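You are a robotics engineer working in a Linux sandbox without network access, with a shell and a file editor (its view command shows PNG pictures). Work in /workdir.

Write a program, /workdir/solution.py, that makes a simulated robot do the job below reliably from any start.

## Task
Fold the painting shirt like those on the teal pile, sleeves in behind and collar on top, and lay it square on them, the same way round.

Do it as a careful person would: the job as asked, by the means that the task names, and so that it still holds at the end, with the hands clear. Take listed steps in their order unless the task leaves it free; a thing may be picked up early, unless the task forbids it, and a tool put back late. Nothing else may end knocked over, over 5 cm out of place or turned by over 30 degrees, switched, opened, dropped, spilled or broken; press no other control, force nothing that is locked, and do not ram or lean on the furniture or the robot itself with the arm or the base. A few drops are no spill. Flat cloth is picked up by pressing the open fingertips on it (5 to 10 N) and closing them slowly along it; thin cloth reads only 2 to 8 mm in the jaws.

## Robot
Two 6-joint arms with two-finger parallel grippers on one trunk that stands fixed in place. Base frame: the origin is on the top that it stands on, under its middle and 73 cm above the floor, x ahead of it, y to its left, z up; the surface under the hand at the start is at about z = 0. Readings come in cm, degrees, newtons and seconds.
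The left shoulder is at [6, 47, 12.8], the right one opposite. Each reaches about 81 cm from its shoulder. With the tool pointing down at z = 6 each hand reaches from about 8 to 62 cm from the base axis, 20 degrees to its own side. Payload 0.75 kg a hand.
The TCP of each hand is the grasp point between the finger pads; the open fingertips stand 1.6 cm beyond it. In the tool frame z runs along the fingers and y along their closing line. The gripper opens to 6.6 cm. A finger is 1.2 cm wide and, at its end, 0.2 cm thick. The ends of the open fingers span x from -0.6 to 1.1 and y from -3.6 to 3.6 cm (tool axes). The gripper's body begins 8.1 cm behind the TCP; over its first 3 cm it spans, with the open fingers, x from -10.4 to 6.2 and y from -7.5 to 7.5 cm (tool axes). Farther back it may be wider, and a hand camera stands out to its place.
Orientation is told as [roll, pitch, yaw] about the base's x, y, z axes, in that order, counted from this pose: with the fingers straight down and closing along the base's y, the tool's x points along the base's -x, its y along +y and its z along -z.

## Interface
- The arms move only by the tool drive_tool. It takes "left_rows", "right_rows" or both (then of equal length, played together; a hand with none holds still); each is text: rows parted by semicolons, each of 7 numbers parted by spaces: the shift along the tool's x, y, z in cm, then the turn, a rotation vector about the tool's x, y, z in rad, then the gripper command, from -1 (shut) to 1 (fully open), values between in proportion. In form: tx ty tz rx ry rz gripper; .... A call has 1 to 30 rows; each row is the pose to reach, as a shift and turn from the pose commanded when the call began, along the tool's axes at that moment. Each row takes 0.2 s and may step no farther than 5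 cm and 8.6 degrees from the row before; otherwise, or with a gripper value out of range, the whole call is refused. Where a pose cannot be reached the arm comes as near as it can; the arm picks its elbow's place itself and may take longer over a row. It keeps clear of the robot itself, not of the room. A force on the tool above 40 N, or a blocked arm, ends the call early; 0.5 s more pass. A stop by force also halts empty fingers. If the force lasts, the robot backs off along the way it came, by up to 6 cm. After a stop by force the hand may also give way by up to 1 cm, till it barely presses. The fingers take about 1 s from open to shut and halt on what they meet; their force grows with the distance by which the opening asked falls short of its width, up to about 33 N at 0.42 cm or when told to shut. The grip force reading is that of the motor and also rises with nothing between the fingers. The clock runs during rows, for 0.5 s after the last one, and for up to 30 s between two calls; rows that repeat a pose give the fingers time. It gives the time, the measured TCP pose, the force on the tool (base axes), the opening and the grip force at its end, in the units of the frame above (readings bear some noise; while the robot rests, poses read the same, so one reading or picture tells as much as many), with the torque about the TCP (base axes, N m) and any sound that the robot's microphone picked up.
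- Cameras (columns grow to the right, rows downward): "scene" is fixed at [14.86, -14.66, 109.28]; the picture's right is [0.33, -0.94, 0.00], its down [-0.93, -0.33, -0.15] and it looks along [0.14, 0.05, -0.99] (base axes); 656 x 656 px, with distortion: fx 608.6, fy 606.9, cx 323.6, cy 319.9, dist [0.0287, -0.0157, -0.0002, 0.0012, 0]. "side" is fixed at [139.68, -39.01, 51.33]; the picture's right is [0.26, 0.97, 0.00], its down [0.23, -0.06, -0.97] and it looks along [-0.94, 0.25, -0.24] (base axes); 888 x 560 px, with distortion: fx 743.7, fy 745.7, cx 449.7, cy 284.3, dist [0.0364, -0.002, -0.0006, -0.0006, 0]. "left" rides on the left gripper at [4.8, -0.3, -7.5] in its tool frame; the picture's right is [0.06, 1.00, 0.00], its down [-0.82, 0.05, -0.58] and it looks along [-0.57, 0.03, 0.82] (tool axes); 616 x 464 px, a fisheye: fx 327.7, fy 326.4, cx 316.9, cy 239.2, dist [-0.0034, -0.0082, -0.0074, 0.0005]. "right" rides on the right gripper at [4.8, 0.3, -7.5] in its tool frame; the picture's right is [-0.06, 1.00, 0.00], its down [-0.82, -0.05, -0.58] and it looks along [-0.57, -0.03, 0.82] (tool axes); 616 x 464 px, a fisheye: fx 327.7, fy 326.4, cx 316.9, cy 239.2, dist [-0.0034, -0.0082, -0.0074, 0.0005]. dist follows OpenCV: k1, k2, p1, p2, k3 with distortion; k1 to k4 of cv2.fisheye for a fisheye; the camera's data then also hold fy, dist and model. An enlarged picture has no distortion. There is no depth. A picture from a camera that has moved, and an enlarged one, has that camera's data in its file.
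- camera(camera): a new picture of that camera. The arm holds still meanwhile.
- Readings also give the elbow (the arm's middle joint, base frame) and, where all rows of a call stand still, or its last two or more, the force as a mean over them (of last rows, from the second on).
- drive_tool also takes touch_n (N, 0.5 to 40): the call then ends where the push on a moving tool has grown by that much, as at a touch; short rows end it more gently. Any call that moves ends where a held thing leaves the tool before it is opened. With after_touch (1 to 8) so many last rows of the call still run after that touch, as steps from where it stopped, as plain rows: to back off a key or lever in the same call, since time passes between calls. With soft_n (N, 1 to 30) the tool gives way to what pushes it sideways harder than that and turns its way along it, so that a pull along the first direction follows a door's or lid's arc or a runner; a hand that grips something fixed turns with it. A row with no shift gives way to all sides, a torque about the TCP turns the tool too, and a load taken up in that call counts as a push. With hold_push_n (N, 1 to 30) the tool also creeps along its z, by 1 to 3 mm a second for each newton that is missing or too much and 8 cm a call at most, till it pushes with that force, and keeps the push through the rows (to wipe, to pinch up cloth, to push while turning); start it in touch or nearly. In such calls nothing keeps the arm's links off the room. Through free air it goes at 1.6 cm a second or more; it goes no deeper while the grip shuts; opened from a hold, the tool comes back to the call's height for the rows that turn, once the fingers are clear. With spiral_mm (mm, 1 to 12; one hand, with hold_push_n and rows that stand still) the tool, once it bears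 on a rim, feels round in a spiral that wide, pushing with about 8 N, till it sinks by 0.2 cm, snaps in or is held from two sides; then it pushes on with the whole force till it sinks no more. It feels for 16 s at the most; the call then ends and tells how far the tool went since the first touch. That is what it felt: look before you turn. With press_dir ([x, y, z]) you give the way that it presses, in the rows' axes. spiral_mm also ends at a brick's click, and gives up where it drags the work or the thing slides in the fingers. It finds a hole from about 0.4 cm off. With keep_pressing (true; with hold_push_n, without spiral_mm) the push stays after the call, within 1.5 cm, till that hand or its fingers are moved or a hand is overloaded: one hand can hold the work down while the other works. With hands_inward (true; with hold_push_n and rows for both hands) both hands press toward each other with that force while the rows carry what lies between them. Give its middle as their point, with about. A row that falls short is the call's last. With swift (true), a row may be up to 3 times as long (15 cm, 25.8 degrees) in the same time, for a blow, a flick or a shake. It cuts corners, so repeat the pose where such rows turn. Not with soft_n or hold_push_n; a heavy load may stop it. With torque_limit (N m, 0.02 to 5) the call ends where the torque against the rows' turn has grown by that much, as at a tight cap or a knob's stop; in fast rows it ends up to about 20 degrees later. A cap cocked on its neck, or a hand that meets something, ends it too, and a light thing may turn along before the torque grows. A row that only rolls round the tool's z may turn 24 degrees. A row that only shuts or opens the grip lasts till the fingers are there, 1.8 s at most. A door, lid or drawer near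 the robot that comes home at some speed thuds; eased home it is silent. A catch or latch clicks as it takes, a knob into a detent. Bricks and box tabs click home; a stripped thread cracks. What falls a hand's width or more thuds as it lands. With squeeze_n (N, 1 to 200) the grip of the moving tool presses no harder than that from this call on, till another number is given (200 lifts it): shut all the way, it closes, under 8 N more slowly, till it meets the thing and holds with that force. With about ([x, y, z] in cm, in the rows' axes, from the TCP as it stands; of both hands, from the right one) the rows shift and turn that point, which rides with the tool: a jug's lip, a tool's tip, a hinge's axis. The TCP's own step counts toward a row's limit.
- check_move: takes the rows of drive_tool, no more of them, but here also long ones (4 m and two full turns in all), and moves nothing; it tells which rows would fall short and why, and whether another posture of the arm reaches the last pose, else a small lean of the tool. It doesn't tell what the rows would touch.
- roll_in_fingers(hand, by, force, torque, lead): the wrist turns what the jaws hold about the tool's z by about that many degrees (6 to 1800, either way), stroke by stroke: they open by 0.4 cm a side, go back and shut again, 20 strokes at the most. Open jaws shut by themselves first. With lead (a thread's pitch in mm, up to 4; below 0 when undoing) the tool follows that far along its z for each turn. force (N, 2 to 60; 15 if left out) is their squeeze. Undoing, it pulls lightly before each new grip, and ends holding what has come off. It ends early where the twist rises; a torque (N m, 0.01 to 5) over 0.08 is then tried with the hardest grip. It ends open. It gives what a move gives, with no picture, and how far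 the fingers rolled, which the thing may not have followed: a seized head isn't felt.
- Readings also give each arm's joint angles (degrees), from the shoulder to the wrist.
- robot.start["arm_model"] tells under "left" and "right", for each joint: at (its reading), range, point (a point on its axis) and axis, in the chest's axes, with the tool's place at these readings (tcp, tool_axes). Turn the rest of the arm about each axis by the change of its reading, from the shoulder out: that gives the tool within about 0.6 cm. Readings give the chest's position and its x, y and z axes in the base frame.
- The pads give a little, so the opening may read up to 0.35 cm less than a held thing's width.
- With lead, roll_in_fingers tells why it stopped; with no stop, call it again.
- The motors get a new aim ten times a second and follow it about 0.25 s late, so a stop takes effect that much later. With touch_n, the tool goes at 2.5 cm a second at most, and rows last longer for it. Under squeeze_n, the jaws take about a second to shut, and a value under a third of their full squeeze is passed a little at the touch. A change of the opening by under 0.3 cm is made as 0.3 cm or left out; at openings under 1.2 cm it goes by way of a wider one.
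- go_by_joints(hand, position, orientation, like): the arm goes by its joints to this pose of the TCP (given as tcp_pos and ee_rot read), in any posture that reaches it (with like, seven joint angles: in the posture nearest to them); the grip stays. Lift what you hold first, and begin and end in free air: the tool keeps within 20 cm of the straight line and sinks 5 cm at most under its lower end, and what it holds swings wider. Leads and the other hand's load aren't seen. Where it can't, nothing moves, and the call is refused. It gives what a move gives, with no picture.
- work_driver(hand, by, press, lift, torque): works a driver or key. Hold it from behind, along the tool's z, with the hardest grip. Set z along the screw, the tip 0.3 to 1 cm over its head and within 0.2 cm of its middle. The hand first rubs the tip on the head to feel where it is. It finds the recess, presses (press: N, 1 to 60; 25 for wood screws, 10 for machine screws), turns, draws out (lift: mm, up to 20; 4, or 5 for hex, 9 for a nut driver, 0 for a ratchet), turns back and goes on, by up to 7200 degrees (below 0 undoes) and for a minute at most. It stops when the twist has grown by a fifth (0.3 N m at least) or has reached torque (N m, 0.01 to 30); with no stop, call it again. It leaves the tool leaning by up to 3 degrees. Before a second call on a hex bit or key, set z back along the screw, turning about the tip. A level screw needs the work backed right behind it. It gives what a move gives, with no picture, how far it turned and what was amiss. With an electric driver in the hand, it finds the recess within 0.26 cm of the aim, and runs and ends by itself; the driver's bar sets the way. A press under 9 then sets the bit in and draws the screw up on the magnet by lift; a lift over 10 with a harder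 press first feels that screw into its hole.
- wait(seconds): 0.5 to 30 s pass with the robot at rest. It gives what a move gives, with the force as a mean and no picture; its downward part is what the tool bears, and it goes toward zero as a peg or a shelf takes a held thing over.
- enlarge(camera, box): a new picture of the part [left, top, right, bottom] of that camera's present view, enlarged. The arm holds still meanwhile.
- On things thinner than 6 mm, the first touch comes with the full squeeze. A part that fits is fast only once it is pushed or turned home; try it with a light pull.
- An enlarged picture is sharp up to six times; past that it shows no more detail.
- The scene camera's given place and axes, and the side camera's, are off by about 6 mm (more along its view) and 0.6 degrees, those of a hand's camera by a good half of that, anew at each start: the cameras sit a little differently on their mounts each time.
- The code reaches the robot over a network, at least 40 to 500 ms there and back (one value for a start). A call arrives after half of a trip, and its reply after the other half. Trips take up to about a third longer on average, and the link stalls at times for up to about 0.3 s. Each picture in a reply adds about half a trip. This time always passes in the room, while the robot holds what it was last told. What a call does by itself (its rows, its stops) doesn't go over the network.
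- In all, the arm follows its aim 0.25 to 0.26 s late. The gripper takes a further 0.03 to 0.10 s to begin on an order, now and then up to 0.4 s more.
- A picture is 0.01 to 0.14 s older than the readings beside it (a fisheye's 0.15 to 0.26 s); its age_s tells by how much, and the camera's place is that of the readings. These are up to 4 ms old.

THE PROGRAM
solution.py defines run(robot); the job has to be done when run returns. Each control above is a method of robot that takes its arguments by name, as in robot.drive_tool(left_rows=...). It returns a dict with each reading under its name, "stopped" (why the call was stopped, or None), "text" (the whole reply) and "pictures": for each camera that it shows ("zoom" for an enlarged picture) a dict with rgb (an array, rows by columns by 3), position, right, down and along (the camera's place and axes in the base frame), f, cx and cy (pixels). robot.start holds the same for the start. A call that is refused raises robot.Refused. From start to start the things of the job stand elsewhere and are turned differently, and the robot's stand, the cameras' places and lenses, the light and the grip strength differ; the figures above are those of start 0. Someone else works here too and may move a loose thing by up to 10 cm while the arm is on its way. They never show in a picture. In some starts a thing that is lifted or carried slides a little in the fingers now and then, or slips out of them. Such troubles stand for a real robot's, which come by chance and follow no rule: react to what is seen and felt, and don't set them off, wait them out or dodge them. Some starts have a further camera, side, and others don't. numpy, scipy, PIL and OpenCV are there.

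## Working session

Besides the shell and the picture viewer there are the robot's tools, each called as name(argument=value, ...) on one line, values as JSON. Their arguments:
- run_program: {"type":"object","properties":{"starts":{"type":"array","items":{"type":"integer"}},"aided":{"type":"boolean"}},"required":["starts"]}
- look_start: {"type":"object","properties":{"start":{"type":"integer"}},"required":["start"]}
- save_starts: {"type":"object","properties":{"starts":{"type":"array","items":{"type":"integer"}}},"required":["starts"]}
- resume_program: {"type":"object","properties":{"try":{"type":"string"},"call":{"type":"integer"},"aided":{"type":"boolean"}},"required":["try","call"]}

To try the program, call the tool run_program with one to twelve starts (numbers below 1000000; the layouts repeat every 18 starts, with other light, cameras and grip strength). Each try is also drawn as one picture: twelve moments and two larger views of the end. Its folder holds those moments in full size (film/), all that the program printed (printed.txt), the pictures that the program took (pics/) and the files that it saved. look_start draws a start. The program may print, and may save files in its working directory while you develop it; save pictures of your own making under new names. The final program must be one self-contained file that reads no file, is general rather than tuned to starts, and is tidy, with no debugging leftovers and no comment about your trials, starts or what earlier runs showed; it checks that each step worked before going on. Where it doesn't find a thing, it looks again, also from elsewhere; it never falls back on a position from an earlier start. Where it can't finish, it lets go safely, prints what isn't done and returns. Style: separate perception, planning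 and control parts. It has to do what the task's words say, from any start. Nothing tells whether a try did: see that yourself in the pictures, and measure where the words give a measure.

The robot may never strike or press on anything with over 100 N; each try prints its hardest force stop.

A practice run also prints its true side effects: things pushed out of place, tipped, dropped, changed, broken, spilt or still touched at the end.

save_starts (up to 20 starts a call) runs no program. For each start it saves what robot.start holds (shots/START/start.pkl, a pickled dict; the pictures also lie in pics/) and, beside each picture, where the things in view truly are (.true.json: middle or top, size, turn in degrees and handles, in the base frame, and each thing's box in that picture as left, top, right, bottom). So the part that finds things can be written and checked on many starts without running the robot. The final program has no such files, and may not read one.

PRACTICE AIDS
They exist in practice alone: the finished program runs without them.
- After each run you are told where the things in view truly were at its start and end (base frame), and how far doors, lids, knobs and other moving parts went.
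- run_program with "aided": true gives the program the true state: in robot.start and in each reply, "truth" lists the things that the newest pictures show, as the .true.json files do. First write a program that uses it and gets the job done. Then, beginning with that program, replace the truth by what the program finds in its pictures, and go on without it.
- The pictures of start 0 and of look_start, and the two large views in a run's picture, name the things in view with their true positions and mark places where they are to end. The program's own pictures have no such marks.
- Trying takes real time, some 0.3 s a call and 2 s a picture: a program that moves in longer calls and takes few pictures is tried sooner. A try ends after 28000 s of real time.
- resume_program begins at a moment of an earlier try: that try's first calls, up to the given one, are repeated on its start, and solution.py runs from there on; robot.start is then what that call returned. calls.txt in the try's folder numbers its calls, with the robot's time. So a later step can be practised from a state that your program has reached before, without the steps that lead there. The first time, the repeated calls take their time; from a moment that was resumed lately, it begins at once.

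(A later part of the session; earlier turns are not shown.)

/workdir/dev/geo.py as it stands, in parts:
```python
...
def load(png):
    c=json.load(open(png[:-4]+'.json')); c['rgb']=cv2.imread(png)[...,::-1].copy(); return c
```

```bash
cd /workdir; cat dev/s2_see.py
```

```text
# ---------------------------------------------------------------------------
# Perception: pictures and top views
# ---------------------------------------------------------------------------

CELL = 0.25
CORNER = np.array([-8.0, -50.0])
GRID = CORNER + CELL * np.stack(np.meshgrid(np.arange(296), np.arange(496), indexing="ij"), axis=-1)


def lifted(points, z):
    points = np.asarray(points, float)
    return np.concatenate([points, np.full(points.shape[:-1] + (1,), z)], axis=-1)


def project(camera, points):
    """The column and row at which each point shows; far outside the picture if it doesn't."""
    offset = np.asarray(points, float) - camera["position"]
    x, y, z = (offset @ np.asarray(camera[axis], float) for axis in ("right", "down", "along"))
    k = camera.get("dist")
    if camera.get("model") == "fisheye":
        radius = np.hypot(x, y) + 1e-9
        angle = np.arctan2(radius, z)
        scale = angle * np.polyval([k[3], k[2], k[1], k[0], 1.0], angle ** 2) / radius
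        u, v, shown = x * scale, y * scale, angle < 1.0
    else:
        u, v = x / np.maximum(z, 1.0), y / np.maximum(z, 1.0)
        square = u * u + v * v
        shown = (z > 1.0) & (square < 2.0)
        if k is not None:
            scale = np.polyval([k[4], k[1], k[0], 1.0], square)
            u, v = (u * scale + 2 * k[2] * u * v + k[3] * (square + 2 * u * u),
                    v * scale + 2 * k[3] * u * v + k[2] * (square + 2 * v * v))
    pixels = np.stack([camera["f"] * u + camera["cx"], camera.get("fy", camera["f"]) * v + camera["cy"]], axis=-1)
    return np.where(shown[..., None], pixels, -1e4)


def in_picture(camera, pixels, margin=2.0):
    """Which pixels lie in the picture and, for a hand's camera, beside or between its open fingers."""
    rows, columns = camera["rgb"].shape[:2]
    shown = np.all((pixels > margin) & (pixels < np.array([columns, rows]) - 1.0 - margin), axis=-1)
    if camera.get("model") == "fisheye":
        aside, below = np.abs(pixels[..., 0] - camera["cx"]), pixels[..., 1] - camera["cy"]
        shown &= (below + margin < np.clip(0.4 * aside - 104.0, -74.0, -15.0)) | (aside + margin < 58.0 + 0.16 * below)
    return shown


def at_pixels(image, pixels):
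    return ndimage.map_coordinates(image, [pixels[..., 1], pixels[..., 0]], order=1, mode="nearest")


def adjusted(camera, error):
    """The camera shifted by error[:3] and turned by error[3:] (degrees)."""
    turn = turn_matrix(np.radians(error[3:]))
    return {**camera, "position": np.asarray(camera["position"], float) + error[:3],
            **{axis: turn @ np.asarray(camera[axis], float) for axis in ("right", "down", "along")}}


def colours(camera):
    """How much greener, bluer and brighter than the wooden top each pixel is, as logarithms."""
    logs = np.log(cv2.GaussianBlur(np.asarray(camera["rgb"], np.float32), (0, 0), 0.8) + 2.0)
    pixels = project(camera, lifted(GRID[40:220:2, 20:420:2], 0.0))
    columns, rows = pixels[in_picture(camera, pixels)].astype(int).T
    table = logs[rows, columns] if len(rows) > 200 else logs.reshape(-1, 3)
    wood = table[(table[:, 0] > table[:, 2] + 0.2) & (table[:, 1] > table[:, 2] + 0.05)]
    logs = logs - np.median(wood if len(wood) > 50 else table, axis=0)
    return logs[..., 1] - logs[..., 0], logs[..., 2] - logs[..., 0], logs.mean(axis=-1)


def disc(radius):
    size = 2 * int(round(radius / CELL)) + 1
    return cv2.getStructuringElement(cv2.MORPH_ELLIPSE, (size, size))


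def grown(mask, by):
    """The mask with its edge moved out by so many cm, or in if by is negative."""
    operation = cv2.dilate if by > 0 else cv2.erode
    return operation(mask.astype(np.uint8), disc(abs(by))) > 0


def signed_distance(mask):
    """The distance to the mask's edge in cells, negative inside."""
    return np.where(mask, 0.5 - ndimage.distance_transform_edt(mask), ndimage.distance_transform_edt(~mask) - 0.5)


def sample(field, points):
    cells = (np.asarray(points, float) - CORNER) / CELL
    return ndimage.map_coordinates(np.asarray(field, np.float32), np.moveaxis(cells, -1, 0), order=1, mode="nearest")


def outline(mask, smoothing=0.3):
    """The mask's edge as evenly spaced points, counterclockwise."""
    contours, _ = cv2.findContours(mask.astype(np.uint8), cv2.RETR_EXTERNAL, cv2.CHAIN_APPROX_NONE)
    points = CORNER + CELL * max(contours, key=len)[:, 0, ::-1]
    points = ndimage.gaussian_filter1d(points, smoothing / CELL, axis=0, mode="wrap")
    following = np.roll(points, -1, axis=0)
    if np.sum(points[:, 0] * following[:, 1] - points[:, 1] * following[:, 0]) < 0:
        points = points[::-1]
    points = np.vstack([points, points[:1]])
    walked = np.concatenate([[0.0], np.cumsum(np.linalg.norm(np.diff(points, axis=0), axis=1))])
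    return np.column_stack([np.interp(np.arange(0.0, walked[-1], CELL), walked, points[:, k]) for k in (0, 1)])


@dataclass
class TopView:
    """The table as seen from straight above, true to scale at one height."""
    cloth: np.ndarray
    seen: np.ndarray
    petals: np.ndarray
    shade: np.ndarray

    @classmethod
    def of(cls, camera, z):
        pixels = project(camera, lifted(GRID, z))
        shown = in_picture(camera, pixels)
        green, blue, bright = (at_pixels(channel, pixels) for channel in colours(camera))
        purple = grown(grown(shown & (green < -0.2) & (blue > 0.1) & (bright > -1.6), -0.25), 0.25)
        white = shown & (green < 0.32) & (blue > 0.3) & (bright > -0.1) & grown(purple, 3.5)
        flower = purple | white
        cloth = (shown & (green > 0.32) & (blue > 0.4)) | flower
        cloth |= grown(grown(cloth, 0.5), -0.5) & grown(flower, 1.0)
        holes, count = ndimage.label(~cloth)
        cloth |= (np.bincount(holes.ravel()) * CELL ** 2 < 12.0)[holes]
        robot = grown(grown(~cloth & (bright < -0.55) & (blue > 0.08), -0.5), 0.75)
        return cls(cloth, shown & (cloth | ~robot), purple.astype(float) - white, bright)

    def filled_in(self, other):
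        gaps = ~grown(self.seen, -0.5) & other.seen
        return TopView(*(np.where(gaps, getattr(other, name), getattr(self, name))
                         for name in ("cloth", "seen", "petals", "shade")))

    def shirt(self, pile=None):
        """The largest stretch of cloth that isn't the pile, or None."""
        cloth = self.cloth if pile is None else self.cloth & (outside(pile, PILE_HALF, GRID) > 2.2)
        pieces, count = ndimage.label(grown(grown(cloth, -0.25), 0.25))
        areas = np.bincount(pieces.ravel(), minlength=2)[1:] * CELL ** 2
        return pieces == 1 + np.argmax(areas) if areas.max() > 60.0 else None

    def cut_off(self, mask):
        """The points at which the mask runs out of sight."""
        return GRID[mask & grown(~self.seen & (np.linalg.norm(GRID, axis=-1) > 9.0), 0.5)]


def matched(camera, view, z):
    """The hand camera turned so that it shows the cloth's edge where the view has it."""
    edge = GRID[view.cloth & ~grown(view.cloth, -0.25) & grown(view.seen, -1.0)]
    points = lifted(edge, z)
    points = points[in_picture(camera, project(camera, points), 12.0)]
    if len(points) < 60:
        return camera
    green, blue, _ = colours(camera)
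    distance = signed_distance(ndimage.binary_fill_holes((green > 0.32) & (blue > 0.4)))

    def misfit(error):
        off = at_pixels(distance, project(adjusted(camera, error), points)) / 3.0 + 0.3
        return np.concatenate([np.arcsinh(off) / np.sqrt(1.0 + np.abs(off) / 4.0) * np.sqrt(60.0 / len(points)),
                               error[:3] / 0.4, error[3:] / 2.5])

    guesses = [np.array([0.0, 0.0, 0.0, x, y, 0.0]) for x, y in ((0, 0), (3, 3), (3, -3), (-3, 3), (-3, -3))]
    fits = [optimize.least_squares(misfit, guess, max_nfev=30,
                                   jac=lambda error: optimize.approx_fprime(error, misfit, 0.05))
            for guess in guesses]
    return adjusted(camera, min(fits, key=lambda fit: fit.cost).x)


def edge_shift(camera, mask, around, z, reach=3.5):
    """By how much the cloth under the fingers, as the hand's camera shows it, lies off the mask."""
    steps = CELL * np.arange(-28, 29)
    near = np.stack(np.meshgrid(steps, steps, indexing="ij"), axis=-1)
    pixels = project(camera, lifted(around + near, z))
    green, blue, bright = (at_pixels(channel, pixels) for channel in colours(camera))
    table = (np.abs(green) < 0.16) & (blue < 0.25) & (bright > -0.8)
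    shown = (((green > 0.32) & (blue > 0.4)).astype(float) - table) * in_picture(camera, pixels)
    shown *= np.exp(-np.sum(near ** 2, axis=-1) / 40.0) * CELL ** 2
    steps = CELL * np.arange(-28 - int(reach / CELL), 29 + int(reach / CELL))
    wide = np.stack(np.meshgrid(steps, steps, indexing="ij"), axis=-1)
    known = np.tanh(-CELL * sample(signed_distance(mask), around + wide) / 0.3)
    score = cv2.matchTemplate(known.astype(np.float32), shown.astype(np.float32), cv2.TM_CCORR)
    shifts = -wide[28:-28, 28:-28]
    best = np.argmax(score - 0.3 * np.sum(shifts ** 2, axis=-1))
    return shifts.reshape(-1, 2)[best]


def find_fingertip(camera, tip, fingers):
    """The pixel of the shut fingers' point, looked for near where the readings put it, or None."""
    expected, behind = project(camera, [tip, tip - fingers])
    scale, way = np.linalg.norm(project(camera, tip + camera["right"]) - expected), unit(expected - behind)
    green, _, bright = colours(camera)
    rows, columns = np.nonzero((bright < -0.5) & (green < 0.32))
    pixels = np.column_stack([columns, rows]).astype(float)
    along, across = (pixels - expected) @ way / scale, (pixels - expected) @ [-way[1], way[0]] / scale
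    near = (np.abs(across) < 3.2) & (np.abs(along) < 4.0)
    if near.sum() < 10 or abs(along[near].max()) > 3.2:
        return None
    point = near & (along > along[near].max() - 0.5)
    if np.ptp(across[point]) > 1.5:
        return None
    return expected + scale * ((along[near].max() + 0.1) * way + across[point].mean() * np.array([-way[1], way[0]]))


def mounting_error(camera, tips, pixels):
    """How the camera truly sits, from the pixels at which it shows fingertips whose places are known."""
    def misfit(error):
        return np.concatenate([(project(adjusted(camera, error), tips) - pixels).ravel() / 2.0,
                               error[:3] / [0.5, 0.5, 0.8], error[3:] / 0.5])

    return optimize.least_squares(misfit, np.zeros(6), loss="soft_l1", f_scale=2.0).x


# ---------------------------------------------------------------------------
# Perception: the pile and the shirt
# ---------------------------------------------------------------------------

PILE_HALF = np.array([11.45, 9.45])
PILE_TOP = 4.2
PILE_FLOWER = 6.1

# Half the outline of the open shirt: down from the collar's tips, and out from its middle line.
HALF_SHIRT = np.array([(1.3, 0.0), (1.2, 2.3), (0.75, 4.3), (0.0, 5.3), (0.7, 5.9), (3.3, 13.9), (5.0, 18.0),
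                       (10.5, 24.7), (18.9, 18.9), (16.8, 15.9), (42.9, 15.5)])
WHOLE_SHIRT = np.vstack([HALF_SHIRT[::-1], HALF_SHIRT[1:] * [1, -1]])
COLLAR_TIP, CUFF, HEM = HALF_SHIRT[3], HALF_SHIRT[7], HALF_SHIRT[-1]
FOLD_LINE = 9.3


def outside(place, half, points):
    """How far points lie outside a rectangle with the given half sizes."""
    return np.linalg.norm(np.maximum(np.abs(place.local(points)) - half, 0.0), axis=-1)


def find_flowers(view):
    """Each flower print as (clearness, place), best first; the heading is only known up to quarter turns."""
    x, y = np.meshgrid(*[CELL * np.arange(-22, 23)] * 2, indexing="ij")
    ring = (np.hypot(x, y) > 1.5) & (np.hypot(x, y) < 4.8)
    wave = ring * np.exp(4j * np.arctan2(y, x)) / ring.sum()
    response = cv2.filter2D(view.petals, -1, wave.real) + 1j * cv2.filter2D(view.petals, -1, wave.imag)
    clearness = np.abs(response)
    flowers = []
    for cell in np.argwhere((clearness > 0.12) & (clearness == ndimage.maximum_filter(clearness, 33))):
        peak = (np.linalg.norm(GRID - GRID[tuple(cell)], axis=-1) < 1.5) * np.maximum(
            clearness - 0.8 * clearness[tuple(cell)], 0.0)
        middle = np.tensordot(peak, GRID, 2) / peak.sum()
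        flowers.append((clearness[tuple(cell)], Place(middle, np.degrees(np.angle(response[tuple(cell)])) / 4)))
    return sorted(flowers, key=lambda flower: -flower[0])


def find_stack(view, near=None):
    """The middle and heading of a folded shirt with its flower up, if given within reach of near; or None."""
    inner = np.array([(x, y) for x in np.linspace(-10, 10, 11) for y in np.linspace(-8, 8, 9)])
    best, best_score = None, 0.85
    for clearness, flower in find_flowers(view):
        for quarter in range(4):
            heading = wrapped(flower.heading + 90.0 * quarter)
            place = Place(flower.origin - PILE_FLOWER * direction(heading), heading)
            if near is not None and (place.differs(near)[0] > 16.0 or place.differs(near)[1] > 45.0):
                continue
            seen = sample(view.seen, place.points(inner))
            score = (sample(view.cloth, place.points(inner)) @ seen) / max(seen.sum(), 30.0) + 0.3 * clearness
            if score > best_score:
                best, best_score = place, score
    return best


def whole_flower(view, place):
    return sample(view.seen, place.points([(PILE_FLOWER + x, y) for x in (-3, 3) for y in (-3, 3)])).min() > 0.5


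def resampled(line, distances):
    walked = np.concatenate([[0.0], np.cumsum(np.linalg.norm(np.diff(line, axis=0), axis=1))])
    return np.column_stack([np.interp(distances, walked, line[:, k]) for k in (0, 1)])


@dataclass
class Neckline:
    """The collar on the cloth's outline; the place's heading points from it into the shirt."""
    place: Place
    misfit: float
    edge: np.ndarray

    def shoulder(self, side, along):
        """The point so far along the edge from the collar's middle, and the way out of the cloth there."""
        root = self.place.points(resampled(HALF_SHIRT, [8.0])[0] * [1, side])
        index = np.argmin(np.linalg.norm(self.edge - root, axis=1)) - int(round(side * (along - 8.0) / CELL))
        before, point, after = (self.edge[(index + step) % len(self.edge)] for step in (-7, 0, 7))
        return point, direction(bearing(after - before) - 90.0)


def find_neckline(mask, span=9.5):
    edge = outline(mask)
    steps = np.arange(-int(span / CELL), int(span / CELL) + 1)
    pieces = edge[(np.arange(len(edge))[:, None] + steps) % len(edge)] @ [1.0, 1j]
    best = None
    for stretch in (0.92, 1.0, 1.08):
        for depth in (1.0, 1.6):
            half = HALF_SHIRT[:7].copy()
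            half[:3, 0] *= depth
            model = resampled(half * stretch, np.abs(steps) * CELL) * np.column_stack([np.ones(len(steps)), -np.sign(steps)])
            model = ndimage.gaussian_filter1d(model, 0.3 / CELL, axis=0, mode="nearest") @ [1.0, 1j]
            weight = np.where(np.abs(steps) * CELL < 7.0, 1.0, 0.4)
            weight /= weight.sum()
            centred, middle = model - model @ weight, pieces @ weight
            turn = (pieces - middle[:, None]) @ (weight * np.conj(centred))
            turn /= np.abs(turn)
            misfit = np.sqrt(np.abs(pieces - middle[:, None] - turn[:, None] * centred) ** 2 @ weight)
            k = int(np.argmin(misfit))
            if best is None or misfit[k] < best.misfit:
                origin = middle[k] - turn[k] * (model @ weight)
                best = Neckline(Place(np.array([origin.real, origin.imag]), np.degrees(np.angle(turn[k]))),
                                misfit[k], edge)
    return best


def clean_shoulder(view, neckline, side):
    """How far from the collar's middle the shoulder runs straight, with no fold lying on it."""
    shade = ndimage.gaussian_filter(view.shade, 0.25 / CELL)
    strip = np.array([(-inward, aside) for inward in np.arange(0.9, 3.3, 0.25) for aside in np.arange(-1.0, 1.1, 0.25)])
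    _, first = neckline.shoulder(side, 8.5)
    for along in np.arange(8.0, 17.1, 0.5):
        point, out = neckline.shoulder(side, along + 0.5)
        creased = np.ptp(sample(shade, Place(point, bearing(out)).points(strip))) > 0.45
        if creased or out @ first < np.cos(np.radians(24.0)):
            return along - 0.5
    return 17.0


def outer_tips(mask):
    """The points that stick out of the cloth as (point, way out), those to the right and far from its middle first."""
    edge, middle = outline(mask, 0.5), GRID[mask].mean(axis=0)
    reach = np.linalg.norm(edge - middle, axis=1)
    peaks = np.flatnonzero(reach == ndimage.maximum_filter1d(reach, int(5.0 / CELL), mode="wrap"))
    peaks = sorted(peaks, key=lambda k: -reach[k] - 0.35 * (edge[k] - middle) @ [0.3, -0.95])
    return [(edge[k], unit(edge[k] - middle)) for k in peaks]


def edge_along(mask, start, way, limit=40.0):
    """How far from start the cloth ends in the given direction."""
    steps = np.arange(0.0, limit, 0.1)
    inside = np.flatnonzero(sample(mask, start + np.outer(steps, way)) > 0.4)
    return steps[inside[-1]] if len(inside) else 0.0


def polygon_mask(points):
    cells = np.round(16 * (np.asarray(points) - CORNER) / CELL).astype(np.int32)[:, ::-1]
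    return cv2.fillPoly(np.zeros(GRID.shape[:2], np.uint8), [np.ascontiguousarray(cells)], 1, shift=4) > 0


def area(mask):
    return mask.sum() * CELL ** 2


@dataclass
class Spread:
    """A shirt lying lengthwise; the place's origin is between the collar's tips and its heading toward the hem."""
    place: Place
    mask: np.ndarray

    def side(self, side, ahead):
        """How far out from the middle line the cloth reaches."""
        return edge_along(self.mask, self.place.point(ahead), direction(self.place.heading + 90.0 * side), 30.0)

    def top(self, left):
        return 12.0 - edge_along(self.mask, self.place.point(12.0, left), direction(self.place.heading + 180.0), 18.0)

    def hem(self, left):
        return 25.0 + edge_along(self.mask, self.place.point(25.0, left), direction(self.place.heading), 25.0)

    def cuff(self, side):
        """The sleeve's upper outer corner, in the shirt's own axes."""
        edge = self.place.local(outline(self.mask))
        return edge[np.argmax(edge @ [-0.2, side] - 100.0 * (edge[:, 0] > 24.0))]


def fit_shirt(view, mask, headings, folded=()):
    """Where the shirt's outline, without the sides that are folded in, fits the mask best."""
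    distance, visible = CELL * signed_distance(mask), grown(view.seen, -1.0)
    model = resampled(np.vstack([WHOLE_SHIRT, WHOLE_SHIRT[:1]]), np.arange(0.0, 172.0, 1.0))
    for side in folded:
        model = model[side * model[:, 1] < FOLD_LINE - 2.0]
    weight = np.where(np.abs(model[:, 1]) > 16.5, 0.2, np.where(model[:, 0] > 42.0, 0.4, 1.0))
    middle, own_middle = GRID[mask].mean(axis=0), np.array([21.0, -3.6 * sum(folded)])

    def misfit(guess):
        place = Place(guess[:2], guess[2])
        points = place.points(model)
        return np.append(weight * sample(distance, points) * (0.2 + 0.8 * sample(visible, points)),
                         np.maximum(np.linalg.norm(place.points(own_middle) - middle) - 5.0, 0.0) * np.ones(30))

    fits = [optimize.least_squares(misfit, [*Place(middle, heading).points(-own_middle), heading], loss="soft_l1",
                                   f_scale=0.5, x_scale=[1.0, 1.0, 3.0], max_nfev=30,
                                   jac=lambda guess: optimize.approx_fprime(guess, misfit, 0.1))
            for heading in headings]
    best = min(fits, key=lambda fit: fit.cost).x
    return Spread(Place(best[:2], wrapped(best[2])), mask)


def wrinkled(view, spread):
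    """The area of the body on which light and shade show folds."""
    body = polygon_mask(spread.place.points([(6.0, -12.0), (6.0, 12.0), (38.0, 12.0), (38.0, -12.0)]))
    ridges = ndimage.gaussian_filter(view.shade, 0.35 / CELL) - ndimage.gaussian_filter(view.shade, 1.2 / CELL)
    return area(body & grown(spread.mask, -2.5) & (np.abs(ridges) > 0.05))


def open_faults(view, spread):
    """What keeps the shirt from lying open, as shares of what can be put up with; the cuffs may be tucked under."""
    whole = polygon_mask(spread.place.points(WHOLE_SHIRT))
    ahead, out = np.moveaxis(spread.place.local(GRID), -1, 0)
    hem = max(np.median([spread.hem(left) for left in range(-12, 13, 2)]), HEM[0] - 3.5)
    missing = grown(whole, -1.0) & ~spread.mask & view.seen & (np.abs(out) < HEM[1]) & (ahead < hem - 1.0)
    return {"body": area(missing) / 12.0,
            "sleeves": max(CUFF[1] - side * spread.cuff(side)[1] for side in (1, -1)) / 7.0,
            "wrinkles": wrinkled(view, spread) / 25.0,
            "beyond": area(spread.mask & ~grown(whole, 1.5)) / 30.0}


def side_fold_faults(spread, side):
    rows = np.arange(5.0, 40.0, 1.0)
    edge = np.array([spread.side(side, row) for row in rows])
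    slope, middle = np.polyfit(rows - 22.0, edge, 1)
    return {"off the line": abs(middle - FOLD_LINE) / 2.0, "askew": abs(slope) * 42.0 / 3.0,
            "uneven": np.abs(edge - middle - slope * (rows - 22.0)).max() / 1.8}


def fit_strip(spread):
    """The shirt with its sides folded in, placed by its long edges and its collar."""
    rows = np.arange(6.0, 38.0, 1.0)
    middles = [(spread.side(1, row) - spread.side(-1, row)) / 2 for row in rows]
    slope, offset = np.polyfit(rows, middles, 1)
    strip = Spread(Place(spread.place.point(0.0, offset), spread.place.heading + np.degrees(np.arctan(slope))),
                   spread.mask)
    tips = np.mean([min(strip.top(side * out) for out in np.arange(3.0, 8.0, 0.25)) for side in (1, -1)])
    return Spread(Place(strip.place.point(tips), strip.place.heading), spread.mask)


def strip_faults(strip):
    sides = np.array([[strip.side(side, row) for row in np.arange(4.0, 40.0, 1.0)] for side in (1, -1)])
    width = np.median(sides.sum(axis=0))
    return {"width": abs(width - 2 * PILE_HALF[1]) / 2.2,
            "bulge": (sides.max() - width / 2) / 1.8,
            "dent": (width / 2 - sides.min()) / 3.0,
            "length": abs(np.median([strip.hem(out) for out in range(-6, 7)]) - HEM[0]) / 3.0}


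@dataclass
class Packet:
    """A folded shirt; the place's origin is its middle and its heading points to the fold."""
    place: Place
    half: np.ndarray
    sticking_out: float
    hollow: float
    flower: np.ndarray


def fit_packet(view, mask):
    flowers = [flower for _, flower in find_flowers(view) if sample(mask, [flower.origin])[0] > 0.5]
    if not flowers:
        return None
    flower, edge = flowers[0], outline(mask)
    guess = flower.heading + 90.0 * np.round((bearing(flower.origin - GRID[mask].mean(axis=0)) - flower.heading) / 90)
    fits = []
    for heading in guess + np.arange(-15.0, 15.1, 1.0):
        local = Place(flower.origin, heading).local(edge)
        low, high = np.percentile(local, [[3, 12], [88, 88]], axis=0)[:, [0, 1], [0, 1]]
        beyond = np.max(np.maximum(low - local, local - high), axis=1)
        fits.append((np.mean(np.minimum(np.abs(beyond), 1.5)), heading, low, high, beyond))
    _, heading, low, high, beyond = min(fits, key=lambda fit: fit[0])
    place = Place(Place(flower.origin, heading).points((low + high) / 2), wrapped(heading))
    return Packet(place, (high - low) / 2 + 0.1, beyond.max(), -beyond.min(), place.local(flower.origin))


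def packet_faults(packet):
    return {"length": abs(packet.half[0] - PILE_HALF[0]) / 1.1, "width": abs(packet.half[1] - PILE_HALF[1]) / 1.1,
            "sticking out": packet.sticking_out / 1.5, "hollow": packet.hollow / 3.5,
            "off the middle": abs(packet.flower[1]) / 2.0}
```

```bash
cd /workdir; cat dev/dbg.py; cat dev/build.sh dev/ed.py dev/lg.sh dev/b.py dev/row.py; cat dev/t5.py
```

```text
# ---- dev only
import time, json, traceback, pickle
_LIMIT=2100; _T0 = time.time(); _S={'n':0,'im':None,'cams':[],'truth':{}}
def LOG(*a):
    with open('log.txt','a') as f: print(*a,file=f)
def F(v,n=1): return str(np.round(np.asarray(v,float),n).tolist()).replace(' ','')
def FD(d): return ' '.join('%s %.2f'%kv for kv in d.items())
def PL(p): return 'None' if p is None else F([*p.origin,p.heading])
def after(owner,name,fn,before=None):
    g=globals(); f=g[name] if owner is None else getattr(owner,name)
    def w(*a,**k):
        if before: before(*a,**k)
        r=f(*a,**k); fn(r,*a,**k); return r
    if owner is None: g[name]=w
    else: setattr(owner,name,w)
def _drive(t,self,steps,**o):
    LOG('    drive #%d t%.1f n%d'%(_S['n'],self.reading['time'],len(next(iter(steps.values())))),o.get('hold_push_n',''),*['%s tip%s err%s F%s o%.2f'%(h[0],F(self.pose(h).tip),F(self.pose(h).position-s[-1][0].position),F(self.reading[h+'_contact_force'],0),self.opening(h)) for h,s in steps.items()],self.reading['stopped'] or '',*[l for l in self.reading['text'].splitlines() if 'out of reach' in l])
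after(Arms,'drive',_drive)
after(Arms,'go',lambda r,s,h,p: s.reading['stopped'] and LOG('  GO stopped',h,F(p.tip),s.reading['stopped']))
def _ortho(cam,z):
    px=project(cam,lifted(GRID,z)); im=cv2.remap(np.ascontiguousarray(cam['rgb'][...,::-1]),px[...,0].astype('f4'),px[...,1].astype('f4'),cv2.INTER_LINEAR); im[~in_picture(cam,px)]=0; return im
_of=TopView.of.__func__
def _of2(cls,cam,z):
    im=_ortho(cam,z)
    if cam.get('model')=='fisheye': g=_S['im'].sum(2)==0; _S['im'][g]=im[g]
    else: _S['im']=im; _S['name']='v%03d_%s.png'%(_S['n'],_S.get('step','')); _S['marks']=[]
    _save(); return _of(cls,cam,z)
TopView.of=classmethod(_of2)
def _save():
    im=cv2.resize(_S['im'],None,fx=2,fy=2)
    for P,c in _S['marks']:
        q=((np.atleast_2d(P)-CORNER)/CELL*2+0.5)[:,::-1].round().astype(np.int32)
        cv2.polylines(im,[q],False,c,1) if len(q)>1 else cv2.circle(im,tuple(int(v) for v in q[0]),2,c,-1)
    cv2.imwrite(_S['name'],im[::-1,::-1])
def MARK(P,c=(0,0,255)):
    if _S['im'] is not None: _S['marks'].append((np.asarray(P,float),c)); _save()
def RECT(p,h,c=(0,0,255)): MARK(p.points(h*np.array([[1,1],[1,-1],[-1,-1],[-1,1],[1,1]])),c)
def TP(): return [F([*t['centre'][:2],t['yaw']-90]) for k,t in sorted(_S['truth'].items()) if 'folded' in k]
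def TS():
    t=_S['truth'].get('teal painting shirt'); return '' if not t else 'true mid%s corners%s neck%s top%s open%s'%(F(t['centre']),F(t['own_corners']),F(t['neck']),t['top_z'],t['lies_open'])
after(None,'mounting_error',lambda r,c,t,p: LOG('calib',len(t),F(r,2),'raw',F(p-project(c,t)),'res',F(p-project(adjusted(c,r),t))))
after(None,'matched',lambda r,c,v,z: LOG('  wrist shift',F(r['position']-c['position']),'turn %.1f'%np.degrees(np.arccos(min(1,np.dot(unit(r['along']),unit(c['along'])))))))
after(Eyes,'stack',lambda r,*a,**k: (LOG('stack',PL(r),'true',TP()),r and RECT(r,PILE_HALF)))
after(Eyes,'shirt',lambda r,*a,**k: LOG('look #%d area %.0f'%(_S['n'],area(r[1])),TS()))
after(None,'find_neckline',lambda r,*a,**k: LOG('neck',PL(r.place),'%.2f'%r.misfit))
def _shift(r,cam,mask,around,z):
    LOG('  shift',F(r,2)); st=np.arange(7,-7,-0.07); near=np.stack(np.meshgrid(st,st,indexing='ij'),-1); px=project(cam,lifted(around+near,z))
    im=cv2.remap(np.ascontiguousarray(cam['rgb'][...,::-1]),px[...,0].astype('f4'),px[...,1].astype('f4'),cv2.INTER_LINEAR); im[~in_picture(cam,px)]//=2
    for d,c in ((0*r,(255,0,0)),(r,(0,0,255))):
        m=(sample(mask,around+near-d)>0.5).astype('u1'); im[cv2.dilate(m,np.ones((2,2),'u1'))>m]=c
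    cv2.imwrite('w%03d_%s.png'%(_S['n'],_S.get('step','')),im)
after(None,'edge_shift',_shift)
after(None,'clean_shoulder',lambda r,v,n,s: LOG('  clean',s,r))
after(None,'open_faults',lambda r,v,s: LOG('OPEN',FD(r)))
after(None,'fit_shirt',lambda r,v,m,h,f=(): (LOG('FIT',PL(r.place),'cuffs',F([r.cuff(1),r.cuff(-1)])),MARK(r.place.points(WHOLE_SHIRT),(0,200,255))))
def _edges(s): return ' '.join(F([s.side(d,a) for a in (5,10,16,22,28,34,40)]) for d in (1,-1))
after(None,'side_fold_faults',lambda r,s,d: LOG('SIDE',FD(r),_edges(s)))
after(None,'strip_faults',lambda r,s: (LOG('STRIP',PL(s.place),FD(r),_edges(s)),MARK(s.place.points([(0,0),(42.9,0)]))))
after(None,'packet_faults',lambda r,p: (LOG('PACKET',PL(p.place),F(2*p.half),FD(r)),RECT(p.place,p.half)))
after(None,'plan_pushes',lambda r,*a,**k: LOG('pushes',r and ' | '.join('w%d s%d l%.0f t%.0f c%.1f ->%s'%(wrapped(p.way-p.slant),p.slant,p.length,p.turn,p.contact,PL(p.place())) for p in r)))
after(Arms,'pinch',lambda r,s,p,**k: LOG('  pinched',*['%s%s want%s o%.2f'%(h[0],F(g.tip),F(p[h].spot),s.opening(h)) for h,g in r.items()]),lambda s,p,**k: [MARK([q.spot,q.spot+q.out*q.opening],(255,0,0)) for q in p.values()])
def _step(n):
    def b(s,*a,**k): _S['step']=n; LOG('==',n,'#%d t%.0f real %.0f'%(_S['n'],s.arms.reading['time'],time.time()-_T0))
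    after(Job,n,lambda *a,**k: None,b)
for _n in STEPS if 'STEPS' in globals() else ('draw_apart','lay_out','fold_side','slide_shirt','let_go','fold_in_half','dock_pile','lay_on_pile','return_pile'):
    if hasattr(Job,_n): _step(_n)
def REL():
    t=_S['truth'].get('teal painting shirt'); p=_S['truth'].get('folded teal shirtTrue')
    if not t or not p: return ''
    P=Place(np.array(p['centre'][:2]),p['yaw']-90); L=lambda q: F(P.local(np.array(q)[...,:2]))
    return 'REL mid%s hem%s cuffs%s neck%s top%s'%(L(t['centre']),L(t['own_corners'][:2]),L(t['own_corners'][2:]),L(t['neck']),t['top_z'])
def _peek(s):
    _S['step']='peek'; TopView.of(adjusted(s.eyes.picture('scene'),s.eyes.error),1.5 if s.arms.aim['left'].tip[2]<4 else 6.0); RECT(s.pile,PILE_HALF); MARK(s.arms.pose('left').tip[:2]); LOG('peek grip',F(s.pile.local(s.arms.pose('left').tip[:2])),REL())
Job.peek=_peek
def _above(s,name):
    s.arms.park(); s.arms.go('left',viewing_pose('left',s.pile.origin)); s.arms.set_jaws(['left'],6.6); c=s.eyes.picture('left'); s.arms.park()
    _S['im']=_ortho(c,6.0); _S['name']='v%03d_%s.png'%(_S['n'],name); _S['marks']=[]; _save(); LOG(name,REL())
after(Job,'return_pile',lambda r,s: _above(s,'final'),lambda s: _above(s,'laid'))
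class Spy:
    def __init__(s,r): s._r=r; s.start=r.start; s.Refused=r.Refused
    def __getattr__(s,k):
        f=getattr(s._r,k)
        def g(**kw):
            if time.time()-_T0>_LIMIT: raise KeyboardInterrupt
            r=f(**kw); _S['n']+=1
            for t in r.get('truth') or []: _S['truth'][t['name']+(str(t['centre'][2]>2) if 'folded' in t['name'] else '')]=t
            return r
        return g
_run=run
def run(robot):
    robot=Spy(robot)
    try: experiment(robot) if 'experiment' in globals() else _run(robot)
    except BaseException as e:
        LOG(traceback.format_exc()); print('EXC',repr(e)[:200])
    LOG('END #%d real %.0f'%(_S['n'],time.time()-_T0))
#!/bin/bash
# build.sh expfile : solution.py = parts + debug + experiment
cd /workdir; cat dev/s[0-9]_*.py dev/dbg.py $1 > solution.py; python3 -m py_compile solution.py && date
def sub(f,old,new,end=None):
    s=open(f).read()
    if end: old=s[s.index(old):s.index(end,s.index(old))]
    assert s.count(old)==1,(f,old,s.count(old))
    open(f,'w').write(s.replace(old,new))
def tail(f,start,new):
    s=open(f).read(); open(f,'w').write(s[:s.index(start)]+new)
S1,S2,S3,S4,S5,DBG=['/workdir/dev/%s.py'%n for n in('s1_head','s2_see','s3_control','s4_plan','s5_job','dbg')]
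#!/bin/bash
# lg.sh RUN from-pattern starts...
r=$1; p=$2; shift; shift
for s in "$@"; do echo "### $s"; sed -n "/$p/,\$p" /workdir/runs/${r}_start$s/log.txt | grep -v "drive #\|calib\|wrist shift\|^look\|^  File\|^    \|^Traceback\|^$" | sed 's/ real [0-9]*//' | cut -c1-${W:-170}; done
"""b.py RUN pattern [index] [box]: montage of one top view per start of a batch -> dev/m1.png"""
import sys,glob,cv2,numpy as np,os,re
run,pat=sys.argv[1],sys.argv[2]; idx=int(sys.argv[3]) if len(sys.argv)>3 else -1
x0,x1,y0,y1=[float(v) for v in os.environ.get('B','0,58,-34,42').split(',')]; k=float(os.environ.get('S',0.62)); C=int(os.environ.get('C',4))
only=os.environ.get('ONLY'); ims=[]
for d in sorted(glob.glob('/workdir/runs/%s_start*'%run),key=lambda d:int(re.findall(r'start(\d+)',d)[0])):
    s=re.findall(r'start(\d+)',d)[0]
    if only and s not in only.split(','): continue
    f=sorted(glob.glob(d+'/v*%s*.png'%pat))
    try: fs=f if idx==99 else [f[idx]]
    except IndexError: continue
    for f in fs:
        im=cv2.imread(f); H,W=im.shape[:2]
        im=im[int(H-(x1+8)*8):int(H-(x0+8)*8),int(W-(y1+50)*8):int(W-(y0+50)*8)]; im=cv2.resize(im,None,fx=k,fy=k,interpolation=cv2.INTER_AREA)
        cv2.putText(im,s+' '+os.path.basename(f)[:-4],(3,14),0,0.45,(255,255,255),2); cv2.putText(im,s+' '+os.path.basename(f)[:-4],(3,14),0,0.45,(0,0,0),1); ims.append(im)
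while len(ims)%C: ims.append(0*ims[0])
cv2.imwrite('/workdir/dev/m1.png',np.vstack([np.hstack(ims[i:i+C]) for i in range(0,len(ims),C)]))
"""row.py RUN starts patterns(with :index) -> dev/m1.png ; one row per start, each tile centred on the cloth"""
import sys,glob,cv2,numpy as np,os
run,starts,pats=sys.argv[1],sys.argv[2].split(','),sys.argv[3:]
k=float(os.environ.get('S',0.7)); rows=[]
for s in starts:
    tiles=[]
    for p in pats:
        name,idx,box=(p.split(':')+['',''])[:3]
        x0,x1,y0,y1=[float(v) for v in (box or os.environ.get('B','0,58,-34,42')).split(',')]
        f=sorted(glob.glob('/workdir/runs/%s_start%s/v*%s*.png'%(run,s,name)))
        try: f=f[int(idx or 0)]; im=cv2.imread(f)
        except IndexError: f='none....'; im=np.zeros((592,992,3),'u1')
        H,W=im.shape[:2]
        im=im[int(H-(x1+8)*8):int(H-(x0+8)*8),int(W-(y1+50)*8):int(W-(y0+50)*8)]; im=cv2.resize(im,None,fx=k,fy=k,interpolation=cv2.INTER_AREA)
        for c,t in (((255,255,255),2),((0,0,0),1)): cv2.putText(im,s+' '+os.path.basename(f)[:-4],(3,14),0,0.45,c,t)
        tiles.append(im)
    rows.append(np.hstack(tiles))
n=int(os.environ.get('C',1))
while len(rows)%n: rows.append(0*rows[0])
cv2.imwrite('/workdir/dev/m1.png',np.vstack([np.hstack(rows[i:i+n]) for i in range(0,len(rows),n)]))
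from lib import *; from clear import *
def show(paths):
    print('  gap',[round(gap(l,r,SHOULDER),1) for l,r in zip(paths['left'],paths['right'])])
    for h in HANDS: print('  ',h,'mast %.1f floor %.1f'%(min(mast(h,p,SHOULDER) for p in paths[h]),min(floor(h,p,SHOULDER) for p in paths[h])),'yaw %.0f'%paths[h][0].yaw,np.round([paths[h][0].tip,paths[h][-1].tip]).tolist(),'lean',[round(np.linalg.norm(p.lean)) for p in paths[h]])
def sp(x,y,h):
    place=Place(np.array([x,y],float),h); return Spread(place,polygon_mask(place.points(WHOLE_SHIRT)))
for own in HANDS:
    s=sp(6,-9*SIDE[own],0)
    P=side_pinches(s,own); grips={h:p.pose.shifted(at_height(-p.out*p.opening/2,0)) for h,p in P.items()}
    print('fold',own); show({h:[grips[h]]+p for h,p in side_fold_paths(s.place,working_place(own,3),own,grips,9.3).items()})
for s,own in ((sp(7,0,0),'left'),(sp(12,-3,10),'left'),(sp(6,-3,0),'right'),(sp(6,-13,-5),'left')):
    print('slide',own); show(slide_paths(s,working_place(own,9)))
for y in (0,3):
    s=sp(6,y,0); P=collar_pinches(s); print('half'); show({h:[P[h].pose]+p for h,p in half_fold_paths(s,{h:p.pose for h,p in P.items()}).items()})
for off in (15.7,12,7):
    print('lay',off); show(lay_paths({'left':15.7,'right':-off},-1,LIFT+SWING+LANDING))
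```

```bash
cd /workdir; cat dev/exp.py; cat dev/lib.py; cat dev/clear.py; python3 - <<'E'
import pickle
for s in range(18):
    d=pickle.load(open(f'shots/{s}/start.pkl','rb')); print(s,[round(v,1) for v in d['right_tcp_pos']],end='; ')
E
```

```text
def experiment(robot):
    A=Arms(robot); A.park()
    for h,tip,yaw,lean in (('right',(44,-10),60,(0,0)),('right',(45,-2),28,(15,22)),('right',(9,-12),25,(-24,8)),('right',(30,-30),25,(0,0)),('right',(16,-14),0,(0,0))):
        p=hand_pose(h,at_height(tip,0),yaw,lean); LOG('##',tip,F(p.lean))
        A.hover({h:p},4.5); A.move({h:p.shifted([0,0,1.0])},step=1.5,jaws=4.6)
        A.set_jaws([h],4.6,5,hold_push_n=7,press_dir=(p.axes.T@[0,0,-1.0]).tolist())
        if tip[0]==45: LOG(A.reading['text'])
        A.set_jaws([h],0,4,hold_push_n=7,press_dir=(p.axes.T@[0,0,-1.0]).tolist())
        if tip[0]==45: LOG(A.reading['text'])
        for z in (2,3,5,8): A.move({h:p.shifted([0,0,z])},step=1.5)
        A.go(h,p.shifted([0,0,8]))
        for d in ([0,0,2],[0,0,6],[0,-4,7],[0,-8,5],[0,-9,2],[0,-4,2],[0,0,2],[-5,0,2],[0,0,3]): A.move({h:p.shifted(d)},step=1.5)
        A.move({h:p.shifted([0,0,14])})
import time,glob,sys,json,pickle
sys.path.insert(0,'/workdir/dev')
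from geo import load; from mont import mont
exec(''.join(open(f).read() for f in sorted(glob.glob('/workdir/dev/s[0-9]_*.py'))))
def picture(cam,z,box=(0,56,-32,36),k=2):
    px=project(cam,lifted(GRID,z)).astype('f4'); im=cv2.remap(np.ascontiguousarray(cam['rgb'][...,::-1]),px[...,0],px[...,1],cv2.INTER_LINEAR); return im
class Draw:
    def __init__(s,im,box=(0,56,-32,36),k=1.5):
        s.b=box; s.k=k/CELL; i0,i1,j0,j1=[int((v-CORNER[n//2])/CELL) for n,v in enumerate(box)]
        s.im=cv2.resize(im[i0:i1,j0:j1][::-1,::-1],None,fx=k,fy=k)
    def p(s,q): return (int((s.b[3]-q[1]-CELL/2)*s.k),int((s.b[1]-q[0]-CELL/2)*s.k))
    def dot(s,q,c=(0,0,255),r=2): cv2.circle(s.im,s.p(q),r,c,-1)
    def line(s,P,c=(0,0,255),closed=False): cv2.polylines(s.im,[np.array([s.p(q) for q in P])],closed,c,1)
import numpy as np
def caps(hand,p,SH):
    A=p.axes; T=p.position; L=lambda x,y,z:T+A@np.array([x,y,z],float)
    W=L(0,0,-20); d=W-SH[hand]; n=np.linalg.norm(d); u=d/n
    up=np.array([0,0,1.])-u*u[2]; up/=np.linalg.norm(up); E=SH[hand]+d/2+up*np.sqrt(max(30.3**2-n*n/4,0))
    return [(L(0,-5.5,-9.6),L(0,5.5,-9.6),2.4),(L(-8.2,0,-9.6),L(4.2,0,-8.5),2.3),(L(0,0,-9.6),W,3.2),(W,E,3.2),(E,SH[hand],4),(L(0,0,1),L(0,0,-8),1.5)]
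def seg(a,b,c,d):
    s=np.linspace(0,1,15)[:,None]; P=a+s*(b-a); Q=c+s*(d-c); return np.linalg.norm(P[:,None]-Q[None],axis=-1).min()
def gap(pl,pr,SH): return min(seg(a,b,c,d)-r-q for a,b,r in caps('left',pl,SH) for c,d,q in caps('right',pr,SH))
def mast(hand,p,SH): return min(seg(a,b,np.zeros(3),np.array([7,-7,50.]))-r-2 for a,b,r in caps(hand,p,SH))
def floor(hand,p,SH): return min(min(a[2],b[2])-r for a,b,r in caps(hand,p,SH)[:4])
0 [39.6, -47.0, 20.5]; 1 [39.6, -47.0, 20.4]; 2 [39.6, -47.0, 20.4]; 3 [39.6, -47.0, 20.4]; 4 [39.6, -47.0, 20.4]; 5 [39.6, -47.1, 20.4]; 6 [39.6, -47.0, 20.4]; 7 [29.0, -1.2, 23.6]; 8 [39.6, -47.0, 20.5]; 9 [39.6, -47.0, 20.5]; 10 [39.6, -47.0, 20.4]; 11 [29.0, -1.7, 23.6]; 12 [39.6, -47.0, 20.4]; 13 [39.6, -47.0, 20.5]; 14 [39.6, -47.0, 20.5]; 15 [28.9, -1.6, 23.5]; 16 [39.6, -47.0, 20.5]; 17 [39.6, -47.0, 20.4]; 
```

```bash
cd /workdir; S=0.6 python3 dev/row.py 047 1,4,7,8,10 fold_side:0 fold_side:-1 fold_in_half:0:0,58,-24,24 dock_pile:0:10,58,-24,24
```

```text
Traceback (most recent call last):
  File "/workdir/dev/row.py", line 17, in <module>
    rows.append(np.hstack(tiles))
                ~~~~~~~~~^^^^^^^
ValueError: all the input array dimensions except for the concatenation axis must match exactly, but along dimension 0, the array at index 0 has size 278 and the array at index 3 has size 230
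```

```bash
cd /workdir; ls runs/047_start4 | tr '\n' ' '; S=0.6 python3 dev/row.py 047 1,4,7,8,10 fold_side:0 slide_shirt:0 fold_side:1 slide_shirt:-1 fold_in_half:0:0,58,-24,24; python3 -c "
import cv2; print(cv2.imread('dev/m1.png').shape)"
```

```text
calls.txt film film.png log.txt pics printed.txt solution.py v015_.png v016_.png v027_let_go.png v039_draw_apart.png v054_let_go.png v071_lay_out.png v088_lay_out.png v105_lay_out.png v106_fold_side.png v115_slide_shirt.png v132_fold_side.png v141_slide_shirt.png v150_slide_shirt.png v167_fold_in_half.png v181_fold_in_half.png v197_dock_pile.png v198_dock_pile.png v204_dock_pile.png v210_dock_pile.png v216_dock_pile.png v217_lay_on_pile.png v228_peek.png v231_peek.png v238_laid.png v239_return_pile.png v245_return_pile.png v251_return_pile.png v257_return_pile.png v263_return_pile.png v267_final.png w019_draw_apart.png w030_draw_apart.png w043_lay_out.png w044_lay_out.png w058_lay_out.png w059_lay_out.png w075_lay_out.png w076_lay_out.png w092_lay_out.png w093_lay_out.png w119_slide_shirt.png w120_slide_shirt.png w154_slide_shirt.png w155_slide_shirt.png w171_fold_in_half.png w172_fold_in_half.png w185_fold_in_half.png w186_fold_in_half.png w220_lay_on_pile.png (1390, 1690, 3)
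```

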